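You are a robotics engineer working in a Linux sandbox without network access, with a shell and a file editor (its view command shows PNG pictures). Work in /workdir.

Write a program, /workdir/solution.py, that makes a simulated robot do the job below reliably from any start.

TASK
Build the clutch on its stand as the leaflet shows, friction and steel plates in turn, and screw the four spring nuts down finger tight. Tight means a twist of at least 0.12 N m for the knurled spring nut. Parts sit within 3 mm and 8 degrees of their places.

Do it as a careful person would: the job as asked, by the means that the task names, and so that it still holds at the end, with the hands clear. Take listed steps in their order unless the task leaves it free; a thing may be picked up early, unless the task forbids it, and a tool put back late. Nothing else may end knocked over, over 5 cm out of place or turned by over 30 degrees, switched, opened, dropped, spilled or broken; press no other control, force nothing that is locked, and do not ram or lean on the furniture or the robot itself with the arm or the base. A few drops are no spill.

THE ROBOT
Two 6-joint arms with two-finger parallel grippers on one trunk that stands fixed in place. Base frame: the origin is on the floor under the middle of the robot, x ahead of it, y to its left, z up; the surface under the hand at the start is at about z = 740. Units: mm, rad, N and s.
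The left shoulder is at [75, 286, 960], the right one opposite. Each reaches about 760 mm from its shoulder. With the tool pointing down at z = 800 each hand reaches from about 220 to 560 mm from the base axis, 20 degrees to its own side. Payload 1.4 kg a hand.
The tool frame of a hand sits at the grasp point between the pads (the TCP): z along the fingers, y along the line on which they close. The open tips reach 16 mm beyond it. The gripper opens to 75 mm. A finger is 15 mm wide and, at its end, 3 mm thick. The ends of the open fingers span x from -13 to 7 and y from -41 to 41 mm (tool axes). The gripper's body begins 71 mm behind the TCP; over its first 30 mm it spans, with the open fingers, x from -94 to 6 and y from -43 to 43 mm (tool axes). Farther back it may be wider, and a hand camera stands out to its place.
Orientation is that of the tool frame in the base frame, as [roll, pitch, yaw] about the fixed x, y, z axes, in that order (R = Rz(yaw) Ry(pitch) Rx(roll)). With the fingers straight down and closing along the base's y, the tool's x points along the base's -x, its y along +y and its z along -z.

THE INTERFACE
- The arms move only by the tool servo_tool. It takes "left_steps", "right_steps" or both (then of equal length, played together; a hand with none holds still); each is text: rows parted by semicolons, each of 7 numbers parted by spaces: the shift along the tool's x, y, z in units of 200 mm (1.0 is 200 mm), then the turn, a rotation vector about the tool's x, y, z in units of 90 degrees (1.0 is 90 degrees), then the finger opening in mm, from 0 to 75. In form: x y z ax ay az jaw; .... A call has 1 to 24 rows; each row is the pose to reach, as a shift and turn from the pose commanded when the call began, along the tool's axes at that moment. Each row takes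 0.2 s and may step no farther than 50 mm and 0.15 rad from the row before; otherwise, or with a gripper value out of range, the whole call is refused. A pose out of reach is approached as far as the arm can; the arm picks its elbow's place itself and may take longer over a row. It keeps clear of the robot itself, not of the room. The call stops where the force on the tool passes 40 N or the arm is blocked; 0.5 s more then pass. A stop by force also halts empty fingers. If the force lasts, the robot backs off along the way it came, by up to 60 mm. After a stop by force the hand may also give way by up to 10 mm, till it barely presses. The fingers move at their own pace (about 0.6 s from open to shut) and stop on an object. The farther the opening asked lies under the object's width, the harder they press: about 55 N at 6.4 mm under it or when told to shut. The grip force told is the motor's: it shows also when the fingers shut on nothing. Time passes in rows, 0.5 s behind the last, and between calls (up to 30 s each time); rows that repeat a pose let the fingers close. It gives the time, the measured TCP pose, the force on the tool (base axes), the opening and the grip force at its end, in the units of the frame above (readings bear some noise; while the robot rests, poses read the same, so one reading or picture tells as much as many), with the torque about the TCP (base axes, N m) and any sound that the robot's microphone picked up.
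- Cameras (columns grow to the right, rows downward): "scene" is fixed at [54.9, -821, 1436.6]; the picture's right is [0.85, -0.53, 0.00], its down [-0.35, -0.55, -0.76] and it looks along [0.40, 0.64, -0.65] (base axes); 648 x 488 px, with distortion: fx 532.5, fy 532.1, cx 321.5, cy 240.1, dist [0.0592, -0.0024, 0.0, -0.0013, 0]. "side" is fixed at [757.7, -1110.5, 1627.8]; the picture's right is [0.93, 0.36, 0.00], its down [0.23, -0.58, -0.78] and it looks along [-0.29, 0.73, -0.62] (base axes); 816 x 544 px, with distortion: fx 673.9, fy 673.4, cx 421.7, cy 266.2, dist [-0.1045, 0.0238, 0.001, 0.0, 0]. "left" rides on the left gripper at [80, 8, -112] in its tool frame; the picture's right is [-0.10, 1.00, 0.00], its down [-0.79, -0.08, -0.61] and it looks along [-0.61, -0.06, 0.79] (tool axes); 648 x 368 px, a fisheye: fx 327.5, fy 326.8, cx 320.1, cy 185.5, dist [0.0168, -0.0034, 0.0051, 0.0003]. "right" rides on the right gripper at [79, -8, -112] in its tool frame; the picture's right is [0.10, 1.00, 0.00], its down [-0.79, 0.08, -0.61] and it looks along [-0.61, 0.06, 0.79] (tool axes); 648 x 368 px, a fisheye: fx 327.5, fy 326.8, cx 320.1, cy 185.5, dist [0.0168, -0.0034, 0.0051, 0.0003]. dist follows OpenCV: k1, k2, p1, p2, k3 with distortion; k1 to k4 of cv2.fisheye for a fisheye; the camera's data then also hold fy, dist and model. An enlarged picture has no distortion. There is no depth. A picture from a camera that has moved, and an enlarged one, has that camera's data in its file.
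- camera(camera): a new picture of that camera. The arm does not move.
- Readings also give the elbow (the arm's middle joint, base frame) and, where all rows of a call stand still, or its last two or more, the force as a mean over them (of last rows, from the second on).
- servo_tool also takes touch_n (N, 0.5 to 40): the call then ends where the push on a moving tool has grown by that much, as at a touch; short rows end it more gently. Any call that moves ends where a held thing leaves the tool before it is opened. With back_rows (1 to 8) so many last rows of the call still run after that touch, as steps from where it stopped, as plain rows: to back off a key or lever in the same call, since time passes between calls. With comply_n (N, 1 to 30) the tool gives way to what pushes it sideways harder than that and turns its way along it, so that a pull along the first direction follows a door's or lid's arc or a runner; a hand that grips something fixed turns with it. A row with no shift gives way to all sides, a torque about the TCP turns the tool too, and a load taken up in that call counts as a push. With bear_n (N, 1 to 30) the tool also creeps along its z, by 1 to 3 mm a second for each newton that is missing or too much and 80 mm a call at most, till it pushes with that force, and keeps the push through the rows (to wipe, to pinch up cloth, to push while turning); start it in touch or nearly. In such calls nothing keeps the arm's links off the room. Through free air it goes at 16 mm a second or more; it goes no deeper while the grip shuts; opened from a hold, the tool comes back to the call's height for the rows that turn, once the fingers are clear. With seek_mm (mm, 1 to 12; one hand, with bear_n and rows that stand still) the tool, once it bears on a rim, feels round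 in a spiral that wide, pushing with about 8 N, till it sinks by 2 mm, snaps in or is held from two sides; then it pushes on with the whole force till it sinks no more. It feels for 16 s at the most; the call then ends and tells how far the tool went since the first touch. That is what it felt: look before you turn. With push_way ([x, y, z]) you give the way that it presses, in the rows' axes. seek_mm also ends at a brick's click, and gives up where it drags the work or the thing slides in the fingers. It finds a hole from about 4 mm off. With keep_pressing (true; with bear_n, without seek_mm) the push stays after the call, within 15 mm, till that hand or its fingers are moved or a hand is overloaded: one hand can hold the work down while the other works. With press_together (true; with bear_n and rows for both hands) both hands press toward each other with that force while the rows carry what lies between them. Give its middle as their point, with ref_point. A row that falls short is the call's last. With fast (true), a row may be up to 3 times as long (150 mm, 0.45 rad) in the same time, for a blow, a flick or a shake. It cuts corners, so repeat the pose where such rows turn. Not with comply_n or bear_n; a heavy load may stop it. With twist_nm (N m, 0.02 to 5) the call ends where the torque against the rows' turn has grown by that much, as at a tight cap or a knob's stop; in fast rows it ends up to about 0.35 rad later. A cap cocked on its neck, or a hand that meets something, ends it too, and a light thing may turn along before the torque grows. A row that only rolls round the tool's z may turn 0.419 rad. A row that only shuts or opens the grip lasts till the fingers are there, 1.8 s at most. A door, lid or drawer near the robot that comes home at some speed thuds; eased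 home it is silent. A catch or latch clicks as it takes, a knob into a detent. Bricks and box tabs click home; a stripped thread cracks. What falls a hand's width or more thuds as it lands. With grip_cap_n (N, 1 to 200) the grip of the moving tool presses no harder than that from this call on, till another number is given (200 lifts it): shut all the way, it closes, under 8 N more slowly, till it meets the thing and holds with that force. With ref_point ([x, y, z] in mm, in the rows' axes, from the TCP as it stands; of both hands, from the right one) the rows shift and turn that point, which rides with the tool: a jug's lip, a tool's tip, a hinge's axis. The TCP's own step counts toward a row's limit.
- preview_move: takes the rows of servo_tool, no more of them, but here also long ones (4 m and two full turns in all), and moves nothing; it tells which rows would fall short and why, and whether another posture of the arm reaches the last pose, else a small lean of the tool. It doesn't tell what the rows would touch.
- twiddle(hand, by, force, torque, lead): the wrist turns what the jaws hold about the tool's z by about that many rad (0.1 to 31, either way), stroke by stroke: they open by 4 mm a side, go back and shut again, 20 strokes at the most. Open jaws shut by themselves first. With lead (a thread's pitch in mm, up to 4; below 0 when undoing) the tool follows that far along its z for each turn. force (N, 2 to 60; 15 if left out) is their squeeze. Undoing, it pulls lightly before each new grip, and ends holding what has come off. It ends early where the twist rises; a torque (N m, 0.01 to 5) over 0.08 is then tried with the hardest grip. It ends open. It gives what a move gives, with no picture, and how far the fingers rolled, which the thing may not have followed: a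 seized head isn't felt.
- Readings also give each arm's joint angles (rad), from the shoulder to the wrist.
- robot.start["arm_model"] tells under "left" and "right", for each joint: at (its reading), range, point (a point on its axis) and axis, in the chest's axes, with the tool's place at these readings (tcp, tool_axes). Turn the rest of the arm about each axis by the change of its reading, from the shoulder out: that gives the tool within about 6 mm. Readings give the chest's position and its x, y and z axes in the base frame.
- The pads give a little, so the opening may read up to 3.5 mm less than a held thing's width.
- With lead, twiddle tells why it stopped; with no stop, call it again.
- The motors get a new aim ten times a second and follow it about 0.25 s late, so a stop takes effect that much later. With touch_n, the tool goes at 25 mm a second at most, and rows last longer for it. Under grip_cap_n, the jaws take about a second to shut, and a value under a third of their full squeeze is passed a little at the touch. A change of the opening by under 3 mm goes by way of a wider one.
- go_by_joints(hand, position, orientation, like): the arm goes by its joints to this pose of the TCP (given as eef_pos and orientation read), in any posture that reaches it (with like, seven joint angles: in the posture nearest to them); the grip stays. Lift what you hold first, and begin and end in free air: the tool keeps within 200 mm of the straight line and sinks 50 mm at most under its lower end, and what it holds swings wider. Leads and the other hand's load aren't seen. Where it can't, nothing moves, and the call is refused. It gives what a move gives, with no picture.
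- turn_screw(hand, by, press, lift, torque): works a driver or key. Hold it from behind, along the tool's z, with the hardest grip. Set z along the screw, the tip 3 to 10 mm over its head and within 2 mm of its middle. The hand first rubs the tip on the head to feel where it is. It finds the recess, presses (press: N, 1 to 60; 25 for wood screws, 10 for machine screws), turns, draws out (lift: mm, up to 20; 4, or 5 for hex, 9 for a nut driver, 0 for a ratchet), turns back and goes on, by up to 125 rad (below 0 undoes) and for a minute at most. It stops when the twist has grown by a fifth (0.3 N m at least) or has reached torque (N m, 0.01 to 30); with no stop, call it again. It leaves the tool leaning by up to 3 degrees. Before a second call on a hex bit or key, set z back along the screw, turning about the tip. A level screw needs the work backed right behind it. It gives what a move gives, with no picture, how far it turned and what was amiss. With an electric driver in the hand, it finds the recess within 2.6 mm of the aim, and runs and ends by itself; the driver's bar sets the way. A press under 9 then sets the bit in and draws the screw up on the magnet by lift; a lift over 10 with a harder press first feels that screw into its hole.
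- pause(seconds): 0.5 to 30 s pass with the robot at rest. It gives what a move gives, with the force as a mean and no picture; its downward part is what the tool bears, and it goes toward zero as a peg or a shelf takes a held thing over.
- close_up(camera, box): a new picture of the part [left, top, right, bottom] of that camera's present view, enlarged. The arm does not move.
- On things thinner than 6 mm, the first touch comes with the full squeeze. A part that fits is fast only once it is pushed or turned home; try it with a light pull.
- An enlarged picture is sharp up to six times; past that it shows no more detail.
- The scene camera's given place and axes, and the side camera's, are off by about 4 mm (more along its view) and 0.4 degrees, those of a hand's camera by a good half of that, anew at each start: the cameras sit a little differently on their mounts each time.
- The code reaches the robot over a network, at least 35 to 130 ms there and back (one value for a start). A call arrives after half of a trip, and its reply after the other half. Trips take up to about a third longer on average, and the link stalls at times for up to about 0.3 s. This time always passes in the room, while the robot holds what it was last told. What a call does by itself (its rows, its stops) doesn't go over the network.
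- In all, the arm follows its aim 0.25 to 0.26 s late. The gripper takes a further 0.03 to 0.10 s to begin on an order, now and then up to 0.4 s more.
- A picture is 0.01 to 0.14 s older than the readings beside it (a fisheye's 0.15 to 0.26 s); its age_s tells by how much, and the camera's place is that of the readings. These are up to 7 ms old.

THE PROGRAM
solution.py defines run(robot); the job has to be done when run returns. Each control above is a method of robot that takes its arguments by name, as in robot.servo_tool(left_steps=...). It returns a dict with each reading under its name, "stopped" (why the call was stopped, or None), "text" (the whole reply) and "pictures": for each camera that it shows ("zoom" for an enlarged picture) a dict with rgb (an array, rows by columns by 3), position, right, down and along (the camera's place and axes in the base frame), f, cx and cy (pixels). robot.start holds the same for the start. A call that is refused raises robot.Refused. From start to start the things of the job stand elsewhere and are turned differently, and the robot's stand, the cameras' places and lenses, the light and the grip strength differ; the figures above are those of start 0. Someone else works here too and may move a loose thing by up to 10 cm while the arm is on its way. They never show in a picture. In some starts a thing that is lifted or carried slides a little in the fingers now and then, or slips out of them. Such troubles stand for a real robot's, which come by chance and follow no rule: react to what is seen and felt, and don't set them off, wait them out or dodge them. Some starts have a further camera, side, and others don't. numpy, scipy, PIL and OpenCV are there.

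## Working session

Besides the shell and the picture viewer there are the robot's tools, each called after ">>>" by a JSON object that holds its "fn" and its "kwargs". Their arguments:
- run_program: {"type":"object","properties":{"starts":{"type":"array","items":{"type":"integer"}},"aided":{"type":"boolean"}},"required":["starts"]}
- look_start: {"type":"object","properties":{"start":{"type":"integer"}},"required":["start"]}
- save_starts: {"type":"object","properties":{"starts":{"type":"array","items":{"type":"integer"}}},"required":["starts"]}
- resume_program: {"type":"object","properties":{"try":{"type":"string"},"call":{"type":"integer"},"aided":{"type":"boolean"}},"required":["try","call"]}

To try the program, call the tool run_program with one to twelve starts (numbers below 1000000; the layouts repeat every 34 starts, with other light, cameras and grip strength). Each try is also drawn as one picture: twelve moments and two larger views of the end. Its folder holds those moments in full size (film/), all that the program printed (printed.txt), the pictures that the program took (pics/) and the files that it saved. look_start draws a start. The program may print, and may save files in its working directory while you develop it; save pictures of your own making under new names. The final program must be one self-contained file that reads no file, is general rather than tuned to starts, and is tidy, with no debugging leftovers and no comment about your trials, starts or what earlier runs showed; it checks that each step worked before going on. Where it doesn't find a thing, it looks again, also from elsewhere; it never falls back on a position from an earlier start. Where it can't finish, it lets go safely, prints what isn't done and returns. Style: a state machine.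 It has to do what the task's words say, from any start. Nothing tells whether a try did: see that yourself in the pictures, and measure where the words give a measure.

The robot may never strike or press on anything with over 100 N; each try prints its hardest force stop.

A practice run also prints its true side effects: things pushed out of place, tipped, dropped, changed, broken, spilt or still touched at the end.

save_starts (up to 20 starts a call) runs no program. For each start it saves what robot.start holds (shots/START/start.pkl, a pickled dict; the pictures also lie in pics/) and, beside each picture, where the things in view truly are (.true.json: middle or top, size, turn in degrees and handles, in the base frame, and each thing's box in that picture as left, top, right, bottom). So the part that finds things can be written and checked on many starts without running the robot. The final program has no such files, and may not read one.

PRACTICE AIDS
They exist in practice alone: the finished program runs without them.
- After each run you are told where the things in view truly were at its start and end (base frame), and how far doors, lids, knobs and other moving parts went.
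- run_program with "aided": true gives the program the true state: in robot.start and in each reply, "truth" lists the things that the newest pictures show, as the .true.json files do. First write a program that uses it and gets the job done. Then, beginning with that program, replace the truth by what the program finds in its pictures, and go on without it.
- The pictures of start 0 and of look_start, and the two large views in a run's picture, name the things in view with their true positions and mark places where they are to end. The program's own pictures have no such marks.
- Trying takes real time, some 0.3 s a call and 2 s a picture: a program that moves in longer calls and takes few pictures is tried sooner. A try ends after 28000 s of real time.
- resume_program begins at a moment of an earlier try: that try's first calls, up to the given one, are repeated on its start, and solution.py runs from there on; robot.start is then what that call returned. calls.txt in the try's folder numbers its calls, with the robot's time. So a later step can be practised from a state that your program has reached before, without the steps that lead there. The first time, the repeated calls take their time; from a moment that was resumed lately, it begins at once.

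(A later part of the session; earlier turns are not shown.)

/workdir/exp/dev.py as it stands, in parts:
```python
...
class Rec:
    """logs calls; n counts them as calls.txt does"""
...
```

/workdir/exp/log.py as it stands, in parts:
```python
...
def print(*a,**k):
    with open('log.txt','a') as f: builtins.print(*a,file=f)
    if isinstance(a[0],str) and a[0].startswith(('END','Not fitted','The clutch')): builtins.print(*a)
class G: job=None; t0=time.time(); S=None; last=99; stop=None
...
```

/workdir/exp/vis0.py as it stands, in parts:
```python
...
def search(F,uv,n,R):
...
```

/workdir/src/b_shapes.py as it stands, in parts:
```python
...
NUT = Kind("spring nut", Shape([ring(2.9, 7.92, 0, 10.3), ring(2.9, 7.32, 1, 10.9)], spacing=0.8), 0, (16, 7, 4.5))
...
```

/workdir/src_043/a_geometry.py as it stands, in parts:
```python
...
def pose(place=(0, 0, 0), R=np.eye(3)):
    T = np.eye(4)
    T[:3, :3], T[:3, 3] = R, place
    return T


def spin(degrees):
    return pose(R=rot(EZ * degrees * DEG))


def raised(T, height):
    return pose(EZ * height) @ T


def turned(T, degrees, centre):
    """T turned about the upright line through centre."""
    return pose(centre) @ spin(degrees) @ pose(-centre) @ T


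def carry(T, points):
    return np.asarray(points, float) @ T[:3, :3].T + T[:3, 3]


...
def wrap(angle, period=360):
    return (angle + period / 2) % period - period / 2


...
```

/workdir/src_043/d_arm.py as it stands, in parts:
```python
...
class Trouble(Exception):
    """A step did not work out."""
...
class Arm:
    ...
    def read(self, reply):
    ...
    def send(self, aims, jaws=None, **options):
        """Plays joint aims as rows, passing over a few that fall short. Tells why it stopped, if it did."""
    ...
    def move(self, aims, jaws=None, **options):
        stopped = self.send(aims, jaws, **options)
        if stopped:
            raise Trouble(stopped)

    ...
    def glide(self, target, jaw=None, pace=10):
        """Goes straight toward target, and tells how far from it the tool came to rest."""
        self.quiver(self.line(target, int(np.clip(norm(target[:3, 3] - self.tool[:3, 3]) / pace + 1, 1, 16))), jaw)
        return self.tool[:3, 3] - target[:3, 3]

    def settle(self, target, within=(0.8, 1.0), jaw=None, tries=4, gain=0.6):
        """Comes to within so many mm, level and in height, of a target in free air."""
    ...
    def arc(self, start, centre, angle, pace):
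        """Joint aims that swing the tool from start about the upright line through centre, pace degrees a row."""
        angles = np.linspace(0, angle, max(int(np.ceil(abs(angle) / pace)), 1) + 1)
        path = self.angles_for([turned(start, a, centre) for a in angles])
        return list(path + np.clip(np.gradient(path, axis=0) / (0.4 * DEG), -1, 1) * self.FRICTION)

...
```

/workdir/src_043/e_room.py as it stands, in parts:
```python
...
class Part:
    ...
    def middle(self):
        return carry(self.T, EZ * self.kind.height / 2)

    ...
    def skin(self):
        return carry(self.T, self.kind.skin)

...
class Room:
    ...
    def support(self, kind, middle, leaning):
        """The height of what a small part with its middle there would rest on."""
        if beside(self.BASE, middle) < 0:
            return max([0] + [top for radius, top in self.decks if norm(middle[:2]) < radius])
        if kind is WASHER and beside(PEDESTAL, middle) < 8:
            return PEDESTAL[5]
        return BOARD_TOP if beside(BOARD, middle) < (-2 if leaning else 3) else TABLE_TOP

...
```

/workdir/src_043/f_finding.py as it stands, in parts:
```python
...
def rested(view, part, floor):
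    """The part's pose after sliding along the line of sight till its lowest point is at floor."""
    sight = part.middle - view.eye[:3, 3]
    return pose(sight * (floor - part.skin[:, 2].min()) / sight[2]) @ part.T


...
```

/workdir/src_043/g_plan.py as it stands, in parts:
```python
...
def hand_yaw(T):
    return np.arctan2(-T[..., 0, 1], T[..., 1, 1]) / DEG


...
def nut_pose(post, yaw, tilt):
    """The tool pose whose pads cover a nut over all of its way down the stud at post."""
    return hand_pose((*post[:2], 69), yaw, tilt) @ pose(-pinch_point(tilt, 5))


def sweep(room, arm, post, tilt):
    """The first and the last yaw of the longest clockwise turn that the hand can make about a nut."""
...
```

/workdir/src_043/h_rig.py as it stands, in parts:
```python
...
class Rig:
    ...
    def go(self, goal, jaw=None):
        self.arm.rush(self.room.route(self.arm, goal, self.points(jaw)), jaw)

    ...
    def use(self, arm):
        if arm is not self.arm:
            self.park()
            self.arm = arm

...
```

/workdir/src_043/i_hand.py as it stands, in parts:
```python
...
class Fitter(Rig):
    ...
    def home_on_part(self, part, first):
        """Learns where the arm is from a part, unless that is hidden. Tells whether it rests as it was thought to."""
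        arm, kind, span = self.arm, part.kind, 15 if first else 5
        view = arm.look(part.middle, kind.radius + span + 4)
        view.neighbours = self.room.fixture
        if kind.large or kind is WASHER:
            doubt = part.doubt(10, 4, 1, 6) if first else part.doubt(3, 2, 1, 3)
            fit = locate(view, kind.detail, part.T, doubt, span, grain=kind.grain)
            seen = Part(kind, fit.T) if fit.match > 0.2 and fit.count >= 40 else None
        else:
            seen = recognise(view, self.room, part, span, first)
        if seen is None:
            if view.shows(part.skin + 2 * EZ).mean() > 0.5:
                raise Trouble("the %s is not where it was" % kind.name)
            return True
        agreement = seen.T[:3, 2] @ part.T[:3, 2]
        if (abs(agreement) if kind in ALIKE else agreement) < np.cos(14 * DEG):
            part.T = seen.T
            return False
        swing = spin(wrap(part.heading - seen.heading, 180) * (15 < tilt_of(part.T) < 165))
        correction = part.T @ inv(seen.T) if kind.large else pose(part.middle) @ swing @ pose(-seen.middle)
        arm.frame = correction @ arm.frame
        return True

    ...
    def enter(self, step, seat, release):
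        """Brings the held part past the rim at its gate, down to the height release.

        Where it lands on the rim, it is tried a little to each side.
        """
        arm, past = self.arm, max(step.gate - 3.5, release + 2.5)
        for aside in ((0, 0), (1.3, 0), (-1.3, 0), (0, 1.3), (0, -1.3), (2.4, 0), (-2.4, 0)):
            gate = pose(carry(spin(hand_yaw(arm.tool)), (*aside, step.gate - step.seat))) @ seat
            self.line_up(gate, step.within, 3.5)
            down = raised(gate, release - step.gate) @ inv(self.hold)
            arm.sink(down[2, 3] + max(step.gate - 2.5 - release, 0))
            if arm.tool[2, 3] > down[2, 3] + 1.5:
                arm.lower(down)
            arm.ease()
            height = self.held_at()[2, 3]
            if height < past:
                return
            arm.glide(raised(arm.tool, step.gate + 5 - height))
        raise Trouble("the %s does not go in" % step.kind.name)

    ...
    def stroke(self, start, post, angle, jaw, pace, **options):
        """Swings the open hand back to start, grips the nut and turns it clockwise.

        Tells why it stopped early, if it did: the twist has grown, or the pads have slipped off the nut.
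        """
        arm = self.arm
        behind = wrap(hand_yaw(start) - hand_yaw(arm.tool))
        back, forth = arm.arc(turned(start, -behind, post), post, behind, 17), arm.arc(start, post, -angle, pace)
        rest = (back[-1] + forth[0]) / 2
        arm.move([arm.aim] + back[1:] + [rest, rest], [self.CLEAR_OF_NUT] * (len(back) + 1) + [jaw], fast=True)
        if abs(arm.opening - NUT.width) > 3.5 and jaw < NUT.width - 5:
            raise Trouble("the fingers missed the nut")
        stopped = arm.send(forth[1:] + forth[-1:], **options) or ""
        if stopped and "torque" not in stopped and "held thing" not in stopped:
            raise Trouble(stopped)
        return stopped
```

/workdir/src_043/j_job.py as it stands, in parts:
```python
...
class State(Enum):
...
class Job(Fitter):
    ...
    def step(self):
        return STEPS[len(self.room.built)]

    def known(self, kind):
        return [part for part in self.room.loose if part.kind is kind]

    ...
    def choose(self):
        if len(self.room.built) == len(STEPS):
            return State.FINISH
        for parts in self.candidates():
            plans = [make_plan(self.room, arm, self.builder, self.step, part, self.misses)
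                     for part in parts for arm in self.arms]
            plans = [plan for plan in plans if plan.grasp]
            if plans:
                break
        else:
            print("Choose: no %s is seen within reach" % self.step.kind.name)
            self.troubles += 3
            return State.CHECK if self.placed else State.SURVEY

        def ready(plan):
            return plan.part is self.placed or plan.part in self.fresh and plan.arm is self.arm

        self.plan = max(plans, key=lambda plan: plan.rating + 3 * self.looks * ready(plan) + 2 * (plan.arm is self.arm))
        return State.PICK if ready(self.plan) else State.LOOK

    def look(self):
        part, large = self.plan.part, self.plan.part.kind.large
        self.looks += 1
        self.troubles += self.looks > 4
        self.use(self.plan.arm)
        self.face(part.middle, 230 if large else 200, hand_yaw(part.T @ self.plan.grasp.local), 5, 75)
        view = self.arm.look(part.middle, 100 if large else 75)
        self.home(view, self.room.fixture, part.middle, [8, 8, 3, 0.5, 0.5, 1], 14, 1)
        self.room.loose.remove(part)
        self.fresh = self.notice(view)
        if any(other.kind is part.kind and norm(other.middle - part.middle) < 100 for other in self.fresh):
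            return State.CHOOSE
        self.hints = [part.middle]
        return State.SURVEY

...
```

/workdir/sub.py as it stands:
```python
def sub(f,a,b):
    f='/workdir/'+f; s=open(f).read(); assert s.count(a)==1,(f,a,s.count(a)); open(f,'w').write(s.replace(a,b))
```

```bash
cd /workdir && grep -n "SCREW" runs/043_start35/log.txt | head; awk '/SCREW/{c++} c>=1' runs/043_start35/log.txt | grep -v " mate " | tail -n 150 | cut -c1-175 | grep -v "stroke jaw 0" | head -150 | tail -n 110
```

```text
502:[705] t1208 w2010 #15 SCREW 
566:[806] t1429 w2857 #16 SCREW 
   L761 seen spring_nut[ -60. -290.   -7.] t1 y169 m0.70 [ 5.6 -3.1  3.4]
   L764 seen spring_nut[ -66. -286.  -10.] t1 y169 m0.68 [0.2 0.5 0.5]
   sink left 0.6 [-1.5  0.   0.7]
   L771 hold [ 0.1  0.4 -0.6  1.1 -0.7  0. ] tilt 0.8 open 14.7 sq 50 
[771] t1381 w2712 #16 FIT 
   L774 hold [ 0.   0.  -0.  -0.1  0.  -0. ] tilt 0.2 open 14.7 sq 49 
   L775 see_site<fit m=0.39 n=2152 [-1.1  1.   1.3  0.   0.2 -0. ] held [-16.3  19.   88.3] 
   L778 line_up<enter m=0.37 n=2137 [ 0.2 -0.8 -0.3 -0.   0.  -0. ] held [-16.5  20.8  77. ] 
   lined up [-17.3  19.7  71.8] [ 0.9  1.1  5.2  0.1 -0.4 -0.1]
   sink left 2.1 [-0.2  0.3  1.7]
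   lower left [0.2 1.1 4.6] [0.3 0.4 2.5]
   L783 enter<fit m=0.36 n=2136 [ 0.4  0.7 -0.2  0.1 -0.1 -0. ] held [-17.1  20.4  72. ] 
   L786 line_up<enter m=0.38 n=2140 [-0.5  0.2  0.3 -0.   0.   0. ] held [-15.8  20.9  75.1] 
   lined up [-16.1  20.2  71.8] [ 0.3  0.6  3.3  0.3 -0.4  0.2]
   sink left 3.5 [1.2 1.  1.6]
   lower left [1.7 0.9 5.5] [ 0.2 -0.1  2. ]
   L791 enter<fit m=0.36 n=2075 [ 0.3 -0.2 -0.5 -0.1 -0.1 -0. ] held [-12.8  22.3  73.4] 
   L795 line_up<enter m=0.37 n=2136 [-0.4 -0.6  0.2  0.   0.1 -0. ] held [-16.2  20.8  76.4] 
   L797 line_up<enter m=0.36 n=2153 [ 0.5  0.2  0.6  0.  -0.  -0. ] held [-18.   19.5  75. ] 
   lined up [-18.5  19.2  71.8] [ 0.5  0.2  3.2  0.2 -0.3  0. ]
   sink left -0.1 [-0.3 -0.4  1.1]
   lower left [ 0.1 -0.1  1.3] [ 0.1  0.  -0.2]
   L802 enter<fit m=0.35 n=2135 [-0.1 -0.5 -0.3  0.1  0.1  0.1] held [-18.4  19.6  68.6] 
   let go at [-18.4  19.6  68.6] tilt 0 [ 0.4 -0.2  0. ]
[804] t1428 w2853 #16 CHECK 
   L806 see_site<check m=0.35 n=2150 [-1.5  2.   0.7  0.1  0.3  0. ] 
   L806 placed m=0.51 n=224 [ 0.1  0.2  6.  -0.1 -0.3 -0. ] 
[806] t1429 w2857 #16 SCREW 
   L809 see_site<straddle m=0.40 n=2150 [-1.4  1.   1.2  0.   0.2 -0. ] 
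   L812 straddle<screw m=0.39 n=2176 [-0.2  0.5  0.3 -0.  -0.1 -0. ] 
   stroke jaw 14  yaw -25 of 80..-25 [ 0.6 -1.2  2.4] open 15.0 sq 12 tz -0.03 [-3.8 -3.4  0.4] 
   stroke jaw 14  yaw -25 of 80..-25 [-2.1 -1.3  0.1] open 13.2 sq 0 tz 0.04 [-3.1 -2.4 -0.2] 
   stroke jaw 14  yaw -25 of 80..-25 [-1.9 -1.5 -0.8] open 13.2 sq 0 tz 0.03 [-3.4 -2.3 -0.4] 
   stroke jaw 14  yaw -25 of 80..-25 [-0.9 -0.5 -1.7] open 14.4 sq 5 tz 0.02 [-3.3 -2.8 -0.7] 
   stroke jaw 14  yaw -25 of 80..-25 [-1.6 -0.1  1.5] open 13.1 sq 0 tz 0.04 [-3.7 -2.9 -0.7] 
   stroke jaw 14  yaw -25 of 80..-25 [-0.7  0.4 -3. ] open 14.3 sq 6 tz 0.03 [-2.6 -2.4 -0.5] 
   stroke jaw 14  yaw -25 of 80..-25 [-2.1 -0.1 -2.1] open 14.3 sq 5 tz 0.03 [-2.8 -3.1 -0.4] 
   stroke jaw 14  yaw -25 of 80..-25 [-1.1 -0.6 -2.7] open 14.3 sq 6 tz 0.03 [-2.5 -2.9 -1.3] 
   stroke jaw 14  yaw -25 of 80..-25 [-0.6 -1.3 -1.8] open 14.3 sq 5 tz 0.00 [-2.5 -2.6 -0.2] 
   stroke jaw 14  yaw -25 of 80..-25 [-0.6 -0.7 -1.8] open 14.3 sq 6 tz 0.02 [-3.1 -3.2  0.8] 
   stroke jaw 14  yaw -25 of 80..-25 [-0.8 -0.8 -3.1] open 14.3 sq 5 tz -0.01 [-2.7 -2.  -0.2] 
   stroke jaw 14  yaw -25 of 80..-25 [-1.1 -1.6 -1.1] open 13.2 sq 0 tz 0.01 [-1.6 -1.2 -0.3] 
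   stroke jaw 14  yaw -25 of 80..-25 [-1.1  0.1 -3.5] open 14.4 sq 6 tz 0.02 [-2.7 -2.7 -0.4] 
   stroke jaw 14  yaw -25 of 80..-25 [-0.2 -0.8 -3.6] open 14.4 sq 6 tz 0.03 [-3.1 -2.4 -0.3] 
   stroke jaw 14  yaw -25 of 80..-25 [-1.4 -1.2 -2.2] open 14.4 sq 6 tz 0.01 [-3.1 -2.5 -0.4] 
   stroke jaw 14  yaw -25 of 80..-25 [-0.4 -0.1 -3.1] open 14.3 sq 5 tz -0.02 [-4.  -2.4 -0.9] 
   stroke jaw 14  yaw -25 of 80..-25 [-0.3 -0.8 -3.7] open 14.3 sq 6 tz 0.07 [-2.  -1.8 -0.4] 
   stroke jaw 14  yaw -25 of 80..-25 [-0.1 -0.3 -3.3] open 14.2 sq 6 tz 0.01 [-4.2 -3.9  0. ] 
   stroke jaw 14  yaw -25 of 80..-25 [-0.8 -0.1 -2. ] open 13.9 sq 6 tz -0.02 [-3.6 -2.9 -0.3] 
   stroke jaw 14  yaw -25 of 80..-25 [-1.1 -0.4 -4.3] open 13.9 sq 6 tz 0.04 [-4.4 -3.7 -0.5] 
[873] t1625 w3704 #16 CHECK 
   L875 see_site<check m=0.25 n=2347 [-0.6  2.5  1.9  0.4  0.2 -0. ] 
   L875 placed m=0.00 n=0 [0. 0. 0. 0. 0. 0.] 
   L877 see_site<check m=0.31 n=1964 [ 0.3  1.6  1.1 -0.1  0.3  0. ] 
   L877 placed m=0.00 n=0 [0. 0. 0. 0. 0. 0.] 
   L879 see_site<check m=0.34 n=2591 [ 5.1  2.   5.7  0.3 -0.5 -0.1] 
   L879 placed m=0.00 n=0 [0. 0. 0. 0. 0. 0.] 
Check: the spring nut is not to be seen in its place
[879] t1637 w3728 #16 RECOVER 
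[880] t1640 w3732 #16 SURVEY 
   L882 glance<survey m=0.43 n=3485 [ 1.6  2.4  3.8  0.5  0.4 -0.1] 
   L882 found spring_nut[-85.  78. -11.] t180 y-171 m0.70; spring_nut[15. -1. 46.] t180 y116 m0.58; lifter_pin[-88. -65.  -6.] t0 y-2 m0.65
   known spring_nut[-254.  228.  -20.] t180 y-89 m0.73; spring_nut[-85.  78. -11.] t180 y-171 m0.70; lifter_pin[-88. -65.  -6.] t0 y-2 m0.65; spring_nut[15. -1. 46.] t180 y116
[882] t1642 w3737 #16 CHOOSE 
Choose: no spring nut is seen within reach
[882] t1642 w3741 #16 SURVEY 
   L884 glance<survey m=0.40 n=2853 [-0.4  1.6  1.1  0.3  0.2 -0. ] 
   L884 found spring_nut[28. -5. 49.] t90 y40 m0.64
   known spring_nut[-254.  228.  -20.] t180 y-89 m0.73; spring_nut[-85.  78. -11.] t180 y-171 m0.70; lifter_pin[-88. -65.  -6.] t0 y-2 m0.65; spring_nut[28. -5. 49.] t90 y40 m
[884] t1649 w3750 #16 CHOOSE 
[884] t1649 w3751 #16 LOOK right spring_nut[28. -5. 49.] t90 y40 m0.64 r5 yaw 40 tilt 45 w16 stage 
   L886 look<advance m=0.31 n=1999 [-0.7  2.7 -0.6  0.2  0.2  0.2] 
   L886 found spring_nut[19. 21. 49.] t90 y-39 m0.49
[886] t1655 w3761 #16 CHOOSE 
[886] t1655 w3763 #16 PICK right spring_nut[19. 21. 49.] t90 y-39 m0.49 r11 yaw 51 tilt 38 w11 stage 
   L889 seen spring_nut[17. 19. 49.] t89 y74 m0.46 [-2.  -2.6  0. ]
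[889] t1664 w3774 #16 CHOOSE 
[889] t1664 w3775 #16 PICK right spring_nut[17. 19. 49.] t89 y74 m0.49 r6 yaw 60 tilt 45 w16 stage 
   L892 seen spring_nut[10. 20. 49.] t90 y89 m0.42 [-6.2  1.5  0.2]
[892] t1670 w3786 #16 CHOOSE 
Choose: no spring nut is seen within reach
[892] t1670 w3786 #16 SURVEY 
   L894 glance<survey m=0.40 n=2892 [ 0.1  0.9  1.3  0.3  0.2 -0.1] 
   L894 found spring_nut[27. -5. 49.] t90 y38 m0.64
   known spring_nut[-254.  228.  -20.] t180 y-89 m0.73; spring_nut[-85.  78. -11.] t180 y-171 m0.70; lifter_pin[-88. -65.  -6.] t0 y-2 m0.65; spring_nut[27. -5. 49.] t90 y38 m
[894] t1677 w3795 #16 CHOOSE 
[894] t1677 w3796 #16 LOOK right spring_nut[27. -5. 49.] t90 y38 m0.64 r5 yaw 38 tilt 50 w16 stage 
   L896 look<advance m=0.32 n=2060 [-1.5  0.9 -2.6  0.2  0.4  0.3] 
   L896 found spring_nut[16. 15. 48.] t90 y69 m0.50
[896] t1682 w3806 #16 CHOOSE 
[896] t1682 w3808 #16 PICK right spring_nut[16. 15. 48.] t90 y69 m0.50 r1 yaw 41 tilt 30 w16 stage 
   L899 seen spring_nut[23. 18. 49.] t90 y69 m0.39 [7.8 3.4 1.2]
  [901] stopped: stopped in row 3 (right hand): the force on the tool passed its limit at 40 N (the readings are from after the stop); the commanded pose is now the measured o
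Pick: stopped in row 3 (right hand): the force on the tool passed its limit at 40 N (the readings are from after the stop); the commanded pose is now the measured one
[901] t1697 w3855 #16 RECOVER 
[902] t1699 w3861 #16 CHOOSE 
[902] t1699 w3862 #16 LOOK right spring_nut[16. 15. 48.] t90 y69 m0.50 r-2 yaw 69 tilt 45 w16 stage 
   L904 look<advance m=0.33 n=2904 [2.  2.6 1.8 0.2 0.2 0.1] 
   L904 found spring_nut[ 7. 20. 46.] t0 y0 m0.55
[904] t1703 w3871 #16 CHOOSE 
Choose: no spring nut is seen within reach
[904] t1703 w3873 #16 SURVEY 
   L906 glance<survey m=0.40 n=2873 [-0.5  1.9  1.9  0.3  0.1 -0.1] 
   L906 found spring_nut[26. -5. 49.] t90 y35 m0.63
   known spring_nut[-254.  228.  -20.] t180 y-89 m0.73; spring_nut[-85.  78. -11.] t180 y-171 m0.70; lifter_pin[-88. -65.  -6.] t0 y-2 m0.65; spring_nut[26. -5. 49.] t90 y35 m
[906] t1712 w3885 #16 CHOOSE 
Choose: no spring nut is seen within reach
[906] t1712 w3886 #16 FINISH 
Not fitted: spring nut, spring nut, spring nut, lifter pin.
END built 16 calls 907 t 1716 wall 3889 cpu 225
```

```bash
cd /workdir && python3 - <<'E'
import re,glob,numpy as np
for f in sorted(glob.glob('runs/043_start*/log.txt')):
    L=[l for l in open(f) if 'stroke jaw 14' in l]
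    o=np.array([[float(x) for x in re.search(r'open (\S+) sq (\S+)',l).groups()] for l in L])
    if len(o): print(f,len(o),'open',np.percentile(o[:,0],[0,5,50,100]),'sq',np.percentile(o[:,1],[0,5,50,100]), 'n<3:',(o[:,1]<3).sum())
    z=[]
    lines=open(f).read().split('\n')
    for i,l in enumerate(lines):
        if 'straddle<screw' in l and 'stroke' in lines[i+1]:
            z.append(re.search(r'of (\S+) \[(.*?)\]',lines[i+1]).groups())
    print('   ',[(a,float(b.split()[-1])) for a,b in z])
E
python3 exp/stall.py nut 043 | tail -n 60
```

```text
runs/043_start34/log.txt 54 open [14.9  15.   15.25 15.7 ] sq [ 8. 10. 12. 17.] n<3: 0
    [('101..-49', 0.6), ('97..-53', -2.3), ('99..-51', 1.8), ('95..-55', 2.8)]
runs/043_start35/log.txt 36 open [13.1 13.2 14.4 15.8] sq [ 0.  0.  6. 16.] n<3: 4
    [('84..-36', -2.6), ('80..-25', 2.4)]
runs/043_start36/log.txt 56 open [14.8 14.9 15.  15.3] sq [11. 15. 17. 23.] n<3: 0
    [('102..-48', -0.3), ('96..-39', 5.9), ('100..-50', 3.6), ('106..-44', 3.1)]
runs/043_start39/log.txt 57 open [15.1  15.18 15.5  15.8 ] sq [ 9. 10. 12. 13.] n<3: 0
    [('98..-52', -1.8), ('95..-55', -3.8), ('93..-57', -0.9), ('91..-59', -1.3)]
runs/043_start41/log.txt 74 open [14.7 14.7 15.  16.2] sq [ 0. 10. 15. 17.] n<3: 1
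    [('80..-55', 3.9), ('77..-43', 3.7), ('64..-41', 3.6), ('61..-29', 3.9)]
runs/043_start42/log.txt 40 open [14.8   14.995 15.2   15.6  ] sq [14. 14. 16. 21.] n<3: 0
    [('98..-52', -2.7), ('95..-55', -3.7), ('93..-57', -2.2)]
runs/043_start43/log.txt 56 open [14.6 14.8 15.  15.5] sq [15. 15. 17. 22.] n<3: 0
    [('84..-66', -0.4), ('88..-62', 1.0), ('87..-63', -0.1), ('83..-67', 5.4)]
runs/043_start44/log.txt 74 open [14.5   14.865 15.2   15.5  ] sq [10. 11. 16. 17.] n<3: 0
    [('88..-62', -5.5), ('85..-50', -5.7), ('65..-40', -0.6), ('69..-36', -1.8)]
runs/043_start49/log.txt 54 open [14.8   14.965 15.3   15.6  ] sq [ 9. 10. 11. 12.] n<3: 0
    [('83..-67', 1.5), ('88..-62', 0.8), ('79..-56', 1.7), ('83..-67', 4.0)]
runs/043_start54/log.txt 70 open [14.8 14.9 15.1 15.3] sq [ 9. 10. 15. 16.] n<3: 0
    [('74..-61', 3.5), ('70..-65', 3.3), ('59..-46', 3.6), ('55..-50', 2.5)]
runs/043_start63/log.txt 69 open [14.7 14.8 15.2 15.5] sq [ 8.  9. 11. 15.] n<3: 0
    [('89..-31', 2.2), ('93..-42', 3.4), ('83..-37', 1.8), ('79..-26', 5.6)]
runs/043_start67/log.txt 52 open [15.    15.055 15.3   15.6  ] sq [11. 11. 12. 18.] n<3: 0
    [('98..-52', -2.8), ('96..-54', -2.5), ('93..-57', -2.5), ('91..-59', -4.3)]
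43:34 |(-0.3,0.0,69.3*)|(1.1,0.4,67.1)|(-0.5,0.9,68.2)|(0.0,0.4,67.9)
43:35 |(-0.4,-0.1,68.0)|(0.2,0.7,72.0*)(4.5,2.6,73.4*)(-1.1,-0.1,68.6)
43:36 |(-0.1,0.7,67.3)|(0.0,0.2,71.4*)(3.6,1.7,72.8*)(-0.6,0.7,68.1)|(1.1,1.0,70.6*)(2.4,1.4,71.6*)(0.7,0.4,71.6*)(0.9,1.8,69.5*)(2.7,-0.4,72.2*)(3.6,2.0,72.4*)(0.3,1.0,68.2*)|(0.8,0.8,72.0*)(5.2,2.6,73.3*)(-1.1,-0.4,68.3)
43:39 |(0.1,-0.3,68.2)|(-0.9,-0.4,69.4*)|(0.3,0.1,68.0)|(-0.2,0.1,68.0)
43:41 |(0.6,0.0,67.7)|(0.3,0.5,71.9*)(3.3,1.2,73.1*)(-1.0,-0.1,68.1)|(0.6,0.5,69.5*)(1.6,0.5,71.7*)(0.3,0.7,67.8)|(-0.8,0.1,68.4)
43:42 |(0.0,0.1,67.3)|(-0.7,-0.3,68.6*)|(0.5,1.0,73.4*)(1.1,-1.9,69.0*)
43:43 |(0.8,0.0,70.2*)(0.7,-0.6,67.7)|(0.0,0.3,67.9)|(2.5,1.3,73.2*)(4.1,1.1,73.3*)(-0.9,0.3,68.9*)|(0.4,0.4,67.7)
43:44 |(0.9,-0.1,67.7)|(0.5,0.6,69.5*)(1.5,0.2,71.6*)(0.3,-0.1,67.9)|(0.0,0.3,68.1)|(-0.5,0.1,68.3)
43:49 |(-0.1,-0.1,68.0)|(-0.5,-0.1,69.6*)(1.7,0.9,72.8*)(-0.9,-0.1,68.2)|(-0.8,0.7,68.0)|(-0.1,0.3,68.0)
43:54 |(-0.2,0.5,68.1)|(0.3,0.1,68.1)|(-0.2,0.2,68.4)|(0.0,0.1,67.9)
43:63 |(0.8,0.5,71.7*)(4.0,2.6,72.9*)(0.2,-0.5,67.9)|(-0.7,0.2,68.0)||(-0.1,0.8,67.9)|(0.8,-0.3,72.3*)(0.8,-0.6,72.6*)(-0.8,0.7,68.3*)
43:67 |(-0.3,0.0,67.6)|(0.3,-0.1,67.8)|(0.1,0.5,67.4)|(0.0,0.1,68.0)
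```

```bash
cd /workdir && python3 - <<'E'
from sub import sub
sub('src/i_hand.py','''        for aside in ((0, 0), (1.3, 0), (-1.3, 0), (0, 1.3), (0, -1.3), (2.4, 0), (-2.4, 0)):
            gate = pose(carry(spin(hand_yaw(arm.tool)), (*aside, step.gate - step.seat))) @ seat
''','''        creep = 0.4 * (step.kind is NUT)  # the dip takes a part outward, and a nut has no play for that
        for out, aside in ((0, 0), (-1.3, 0), (1.3, 0), (0, -1.3), (0, 1.3), (-2.4, 0), (2.4, 0)):
            gate = pose(carry(spin(hand_yaw(arm.tool)), (out - creep, aside, step.gate - step.seat))) @ seat
''')
sub('src/i_hand.py','''        arm.move([arm.aim] + back[1:] + [rest, rest], [self.CLEAR_OF_NUT] * (len(back) + 1) + [jaw], fast=True)
''','''        aims = [arm.aim, *back[1:], back[-1], rest, rest]
        arm.move(aims, [self.CLEAR_OF_NUT] * (len(aims) - 1) + [jaw], fast=True)
''')
sub('src/i_hand.py','''        if stopped and "torque" not in stopped and "held thing" not in stopped:
            raise Trouble(stopped)
''','''        if stopped and "torque" not in stopped and "held thing" not in stopped:
            raise Trouble(stopped)
        if arm.opening < self.LIGHT_GRIP + 0.3 and not stopped:
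            raise Trouble("the nut is not between the fingers")
''')
sub('src/i_hand.py','''            part.T = seen.T
            return False''','''            part.T = rested(view, seen, part.skin[:, 2].min())
            return False''')
sub('src/e_room.py','if norm(middle[:2]) < radius])','if norm(middle[:2]) < radius + 4])')
sub('src/j_job.py','''            self.troubles += 3
            return State.CHECK if self.placed else State.SURVEY
''','''            self.troubles += 3
            return State.CHECK if self.placed else self.search_anew(self.room.astray or self.known(self.step.kind))
''')
sub('src/j_job.py','''    def look(self):
''','''    def search_anew(self, parts):
        """Forgets where these parts were thought to be, and looks there first."""
        self.room.loose = [part for part in self.room.loose if part not in parts]
        self.hints = [part.middle for part in parts]
        return State.SURVEY

    def look(self):
''')
E
cat > exp/x.py <<'E'

def run(robot):
    robot=Rec(robot); j=Job(robot); G.job=j
    w=[t for t in robot.truth if t['name']=='thrust washer'][0]['centre']; S=np.array([w[0]+187,w[1]-112,766.])
    room=j.room
    for a in j.arms: a.frame=a.calibrated=room.trunk=pose(-S)
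    j.use(j.left); j.use(j.right); arm=j.arm
    for post in ((-17,20),(20,17)):
      for mode in (0,1,2):
        post=np.array([*post[:2],68.])
        ways=[(tilt,*sweep(room,arm,post,tilt)) for tilt in range(0,41,10)]
        tilt,first,last=max(ways,key=lambda w:w[1]-w[2]-w[0]/2); mid=(first+last)/2
        tool=nut_pose(post,mid,tilt); j.go(raised(tool,30),25); arm.settle(raised(tool,30),tries=1); arm.settle(raised(tool,16),(1.5,2),tries=2); arm.settle(tool,(1.2,1.5),tries=3)
        angle=40; start=raised(nut_pose(post,mid+(20 if mode<2 else 40),tilt),-2*(mode!=1))
        def err(): return (arm.tool-nut_pose(post,hand_yaw(arm.tool),tilt))[:3,3]
        out='mode %d tilt %d sweep %d settled %s'%(mode,tilt,first-last,err())
        for k in range(3):
            behind=wrap(hand_yaw(start)-hand_yaw(arm.tool))
            back,forth=arm.arc(turned(start,-behind,post),post,behind,17),arm.arc(start,post,-angle,8)
            rest=(back[-1]+forth[0])/2
            if mode==1:
                low=max(q[1] for q in forth)
                for q in forth+[rest]: q[1]=low
            arm.move([arm.aim]+back[1:]+[back[-1],rest,rest],fast=True); zs=[err()[2]]; xy=[norm(err()[:2])]
            for piece in ([forth[1:]] if k<2 else [[q] for q in forth[1:]]):
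                arm.send(piece+piece[-1:],fast=True); zs.append(err()[2]); xy.append(norm(err()[:2]))
            out+=' | z %s'%np.array(zs)+(' xy %s'%np.array(xy))*(k in(0,2))
        builtins.print(out)
        arm.glide(raised(arm.tool,30))
E
python3 build.py exp/dev.py exp/log.py exp/x.py; ./lg 043_start42 780 900 150 | grep -n "nut" | tail -n 30
```

```text
25:[822] t1431 w2817 #16 LOOK right spring_nut[-30. -83. -11.] t0 y175 m0.65 r28 yaw -0 tilt 15 w16
27: L824 found spring_nut[-31. -84. -11.] t0 y176 m0.61
28:[824] t1440 w2835 #16 PICK right spring_nut[-31. -84. -11.] t0 y176 m0.61 r28 yaw -0 tilt 15 w16
29: L827 seen spring_nut[-32. -85. -11.] t0 y176 m0.61 [-0.2 -0.7 0. ]
30: L829 seen spring_nut[-32. -85. -10.] t0 y176 m0.60 [-0.4 -0.9 1.1]
72:[894] t1607 w3664 #17 LOOK right spring_nut[-260. -199. -20.] t0 y2 m0.65 r24 yaw 15 tilt -18 w16
74: L896 found spring_nut[-261. -198. -21.] t0 y-169 m0.72
75:[896] t1619 w3686 #17 PICK right spring_nut[-261. -198. -21.] t0 y-169 m0.72 r24 yaw 15 tilt -18 w16
76: L899 seen spring_nut[-260. -197. -24.] t176 y64 m0.57 [0.1 1. -2.9]
77:[900] t1634 w3711 #17 LOOK right spring_nut[-254. -66. -17.] t167 y75 m0.64 r10 yaw 23 tilt -18 w16 stage
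```

>>> {"fn": "run_program", "kwargs": {"starts": [35,36,44], "aided": true}}

```text
start 35: the program ran to its end; ended at 191 s after 103 calls; force stops 0; side effects: none; picture: runs/045_start35/film.png
truly, at the start (base frame, mm): bronze bush middle [554.0, 44.0, 759.0], turned 83.0 degrees; clutch basket middle [457.0, 155.0, 764.0], turned -90.0 degrees; thrust washer middle [413.0, 52.0, 758.0], turned -90.0 degrees; clutch hub middle [457.0, -275.0, 776.0], turned -90.0 degrees; friction plate middle [613.0, 155.0, 758.0], turned -90.0 degrees; steel plate middle [613.0, -420.0, 758.0], turned -90.0 degrees; friction plate middle [613.0, 300.0, 758.0], turned -90.0 degrees; steel plate middle [457.0, -420.0, 758.0], turned -90.0 degrees; friction plate middle [457.0, 300.0, 758.0], turned -90.0 degrees; pressure plate middle [636.0, -263.0, 759.0], turned -108.0 degrees; release bearing middle [645.0, -156.0, 754.0], turned -35.0 degrees; clutch spring middle [355.0, -68.0, 750.0], turned -109.0 degrees; clutch spring middle [378.0, -239.0, 760.0], turned 59.0 degrees; clutch spring middle [338.0, -133.0, 750.0], turned 119.0 degrees; clutch spring middle [501.0, -89.0, 760.0], turned -80.0 degrees; lifter pin middle [512.0, -125.0, 760.0], turned 57.0 degrees
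truly, at the end (base frame, mm): bronze bush middle [554.0, 44.0, 759.0], turned 83.0 degrees; clutch basket middle [457.0, 155.0, 764.0], turned -90.0 degrees; thrust washer middle [413.0, 52.0, 758.0], turned -90.0 degrees; clutch hub middle [457.0, -275.0, 776.0], turned -90.0 degrees; friction plate middle [613.0, 155.0, 758.0], turned -90.0 degrees; steel plate middle [613.0, -420.0, 758.0], turned -90.0 degrees; friction plate middle [613.0, 300.0, 758.0], turned -90.0 degrees; steel plate middle [457.0, -420.0, 758.0], turned -90.0 degrees; friction plate middle [457.0, 300.0, 758.0], turned -90.0 degrees; pressure plate middle [636.0, -263.0, 759.0], turned -108.0 degrees; release bearing middle [645.0, -156.0, 754.0], turned -35.0 degrees; clutch spring middle [355.0, -68.0, 750.0], turned -109.0 degrees; clutch spring middle [378.0, -239.0, 760.0], turned 59.0 degrees; clutch spring middle [338.0, -133.0, 750.0], turned 119.0 degrees; clutch spring middle [501.0, -89.0, 760.0], turned -80.0 degrees; lifter pin middle [512.0, -125.0, 760.0], turned 57.0 degrees
mode 0 tilt 40 sweep 90 settled [ 0.2  0.2 -0.8] | z [-1.2 -0.4] xy [2.1 0.8] | z [1.2 0.5] | z [ 1.4 -7.9 -7.5 -3.4 -2.6 -2.4] xy [2.1 2.  2.6 1.3 1.8 1.3]
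mode 1 tilt 40 sweep 90 settled [ 0.3 -0.6 -3.4] | z [ 3.5 -2.1] xy [3.  1.9] | z [ 2.9 -0.6] | z [  3.5  -8.5  -8.9 -11.1 -11.1   1.2] xy [2.6 1.9 2.1 0.7 1.8 0.7]
mode 2 tilt 40 sweep 90 settled [ 0.4 -0.2  0.6] | z [ 0.7 -5.2] xy [2.6 2. ] | z [-2.4 -6.8] | z [-3.1 -4.5 -3.3 -3.5 -3.4 -5.2] xy [3.  2.2 1.5 1.1 1.3 2.1]
mode 0 tilt 40 sweep 45 settled [0.8 0.6 1.4] | z [ 0.9 -2.1] xy [2. 1.] | z [7.7 1.6] | z [ 4.1 -8.7 -3.3  2.3  0.7 -0.1] xy [2.6 3.4 1.8 0.4 1.7 1.3]
mode 1 tilt 40 sweep 45 settled [-1.9 -0.5 -6.3] | z [ 2.7 -7.5] xy [2.4 2.5] | z [3.4 3.6] | z [  0.1 -32.6 -35.1 -34.9 -27.5  -2.4] xy [1.7 8.5 8.8 9.9 8.3 1.2]
mode 2 tilt 40 sweep 45 settled [ 0.2 -2.5  2.5] | z [ 26.  -13.9] xy [12.2  5.4] | z [17.  -7.1] | z [ 21.  -13.2   2.5  -2.5  -1.9  -3. ] xy [10.   2.9  3.5  0.1  0.8  1.1]

start 36: the program ran to its end; ended at 199 s after 107 calls; force stops 0; side effects: none; picture: runs/045_start36/film.png
truly, at the start (base frame, mm): bronze bush middle [363.0, -153.0, 759.0], turned 131.0 degrees; clutch basket middle [357.0, 155.0, 764.0], turned -90.0 degrees; thrust washer middle [313.0, 52.0, 758.0], turned -90.0 degrees; clutch hub middle [326.0, -247.0, 776.0], turned -178.0 degrees; friction plate middle [513.0, 155.0, 758.0], turned -90.0 degrees; steel plate middle [513.0, -420.0, 758.0], turned -90.0 degrees; friction plate middle [513.0, 300.0, 758.0], turned -90.0 degrees; steel plate middle [357.0, -420.0, 758.0], turned -90.0 degrees; friction plate middle [357.0, 300.0, 758.0], turned -90.0 degrees; pressure plate middle [532.0, -271.0, 759.0], turned -164.0 degrees; release bearing middle [252.0, -160.0, 744.0], turned 169.0 degrees; clutch spring middle [413.0, -52.0, 760.0], turned -32.0 degrees; clutch spring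 middle [367.0, -92.0, 760.0], turned 92.0 degrees; clutch spring middle [296.0, -110.0, 760.0], turned 22.0 degrees; clutch spring middle [604.0, -366.0, 750.0], turned -169.0 degrees; lifter pin middle [646.0, -78.0, 748.0], turned 93.0 degrees
truly, at the end (base frame, mm): bronze bush middle [363.0, -153.0, 759.0], turned 131.0 degrees; clutch basket middle [357.0, 155.0, 764.0], turned -90.0 degrees; thrust washer middle [313.0, 52.0, 758.0], turned -90.0 degrees; clutch hub middle [326.0, -247.0, 776.0], turned -178.0 degrees; friction plate middle [513.0, 155.0, 758.0], turned -90.0 degrees; steel plate middle [513.0, -420.0, 758.0], turned -90.0 degrees; friction plate middle [513.0, 300.0, 758.0], turned -90.0 degrees; steel plate middle [357.0, -420.0, 758.0], turned -90.0 degrees; friction plate middle [357.0, 300.0, 758.0], turned -90.0 degrees; pressure plate middle [532.0, -271.0, 759.0], turned -164.0 degrees; release bearing middle [252.0, -160.0, 744.0], turned 169.0 degrees; clutch spring middle [413.0, -52.0, 760.0], turned -32.0 degrees; clutch spring middle [367.0, -92.0, 760.0], turned 92.0 degrees; clutch spring middle [296.0, -110.0, 760.0], turned 22.0 degrees; clutch spring middle [604.0, -366.0, 750.0], turned -169.0 degrees; lifter pin middle [646.0, -78.0, 748.0], turned 93.0 degrees
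mode 0 tilt 10 sweep 150 settled [0.9 0.6 4.3] | z [3.3 0.1] xy [1.7 2.3] | z [ 1.  -0.2] | z [-1.  -0.9 -0.7 -2.6 -2.  -0.8] xy [0.7 1.  2.  3.1 3.6 3.4]
mode 1 tilt 10 sweep 150 settled [-1.8 -1.5  0.2] | z [5.8 4. ] xy [2.9 2.9] | z [4.5 4.3] | z [5.3 5.4 5.1 5.1 3.6 3.4] xy [2.7 3.6 3.2 3.2 2.  2.9]
mode 2 tilt 10 sweep 150 settled [-2.2 -0.1 -1.4] | z [2.5 0.9] xy [2.6 2.7] | z [1.3 1.6] | z [ 1.8  2.  -3.5 -1.9 -2.3 -1.9] xy [2.1 3.7 2.3 3.5 2.4 2.1]
mode 0 tilt 30 sweep 135 settled [0.6 0.9 0.5] | z [-0.9  0.4] xy [2.2 2.1] | z [-1.2 -0.2] | z [ 0.4 -3.4 -4.6 -5.   0.1 -2.1] xy [2.4 2.2 0.6 1.8 2.2 1.3]
mode 1 tilt 30 sweep 135 settled [ 1.4  0.2 -1.3] | z [3.3 2.3] xy [1.6 0.5] | z [2.6 1.5] | z [  1.6  -9.5 -13.6 -11.   -8.4  -1.3] xy [1.4 3.4 4.2 3.  1.1 0.7]
mode 2 tilt 30 sweep 135 settled [-0.8  0.4  1.3] | z [ 1.8 -6.4] xy [2.1 1.3] | z [-1.1 -7.4] | z [-0.8 -6.9 -4.8 -3.8 -4.7 -4.9] xy [1.8 2.5 1.1 0.2 0.6 0.6]

start 44: the program ran to its end; ended at 183 s after 103 calls; force stops 0; side effects: none; picture: runs/045_start44/film.png
truly, at the start (base frame, mm): bronze bush middle [390.0, -218.0, 759.0], turned -5.0 degrees; clutch basket middle [457.0, 55.0, 764.0], turned -90.0 degrees; thrust washer middle [413.0, -48.0, 758.0], turned -90.0 degrees; clutch hub middle [433.0, -381.0, 776.0], turned 167.0 degrees; friction plate middle [613.0, 55.0, 758.0], turned -90.0 degrees; steel plate middle [613.0, -520.0, 758.0], turned -90.0 degrees; friction plate middle [613.0, 200.0, 758.0], turned -90.0 degrees; steel plate middle [457.0, -520.0, 758.0], turned -90.0 degrees; friction plate middle [457.0, 200.0, 758.0], turned -90.0 degrees; pressure plate middle [633.0, -390.0, 759.0], turned 16.0 degrees; release bearing middle [686.0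, -57.0, 754.0], turned 19.0 degrees; clutch spring middle [532.0, -43.0, 760.0], turned -128.0 degrees; clutch spring middle [341.0, 71.0, 750.0], turned 81.0 degrees; clutch spring middle [424.0, -298.0, 760.0], turned 180.0 degrees; clutch spring middle [448.0, -184.0, 760.0], turned 140.0 degrees; lifter pin middle [341.0, -84.0, 750.0], turned 1.0 degrees
truly, at the end (base frame, mm): bronze bush middle [390.0, -218.0, 759.0], turned -5.0 degrees; clutch basket middle [457.0, 55.0, 764.0], turned -90.0 degrees; thrust washer middle [413.0, -48.0, 758.0], turned -90.0 degrees; clutch hub middle [433.0, -381.0, 776.0], turned 167.0 degrees; friction plate middle [613.0, 55.0, 758.0], turned -90.0 degrees; steel plate middle [613.0, -520.0, 758.0], turned -90.0 degrees; friction plate middle [613.0, 200.0, 758.0], turned -90.0 degrees; steel plate middle [457.0, -520.0, 758.0], turned -90.0 degrees; friction plate middle [457.0, 200.0, 758.0], turned -90.0 degrees; pressure plate middle [633.0, -390.0, 759.0], turned 16.0 degrees; release bearing middle [686.0, -57.0, 754.0], turned 19.0 degrees; clutch spring middle [532.0, -43.0, 760.0], turned -128.0 degrees; clutch spring middle [341.0, 71.0, 750.0], turned 81.0 degrees; clutch spring middle [424.0, -298.0, 760.0], turned 180.0 degrees; clutch spring middle [448.0, -184.0, 760.0], turned 140.0 degrees; lifter pin middle [341.0, -84.0, 750.0], turned 1.0 degrees
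mode 0 tilt 40 sweep 120 settled [ 1.5  0.2 -0.2] | z [-1.4  2.4] xy [1.6 2.5] | z [0.7 0.3] | z [ 0.9 -5.4 -6.  -6.4 -2.2 -1.8] xy [2.1 2.6 1.8 1.8 0.6 0.3]
mode 1 tilt 40 sweep 120 settled [-0.4  0.4 -0. ] | z [-1.2 -3. ] xy [1.  0.9] | z [ 0.9 -0.4] | z [  0.4 -12.  -17.4 -14.6  -9.9  -1.8] xy [2.1 3.5 4.7 4.2 1.  0.3]
mode 2 tilt 40 sweep 120 settled [-1.5 -0.5 -1.7] | z [ 0.3 -4.1] xy [1.3 0.4] | z [-0.5 -5.9] | z [-0.8 -3.7 -1.7 -2.2 -2.  -4.3] xy [1.7 0.5 0.5 1.  0.5 0.9]
mode 0 tilt 40 sweep 90 settled [ 0.2 -0.2  1.5] | z [-1.5  1.3] xy [2.3 1.4] | z [2.1 2.8] | z [ 1.2 -7.5 -7.  -6.8 -3.2 -1.8] xy [2.7 0.9 1.3 1.5 1.2 1.1]
mode 1 tilt 40 sweep 90 settled [-0.9 -0.5 -2.5] | z [2.  0.8] xy [1.9 1.1] | z [ 3.3 -5. ] | z [  3.6 -13.6 -22.4 -21.3 -14.1  -0.4] xy [3.5 2.7 5.4 5.5 2.2 1.6]
mode 2 tilt 40 sweep 90 settled [-0.1  0.7 -0. ] | z [-2.2 -6. ] xy [0.6 1.3] | z [-2.7 -7. ] | z [-1.9 -5.8 -3.8 -3.9 -4.5 -6.3] xy [0.4 1.3 1.1 1.4 1.  1. ]
```

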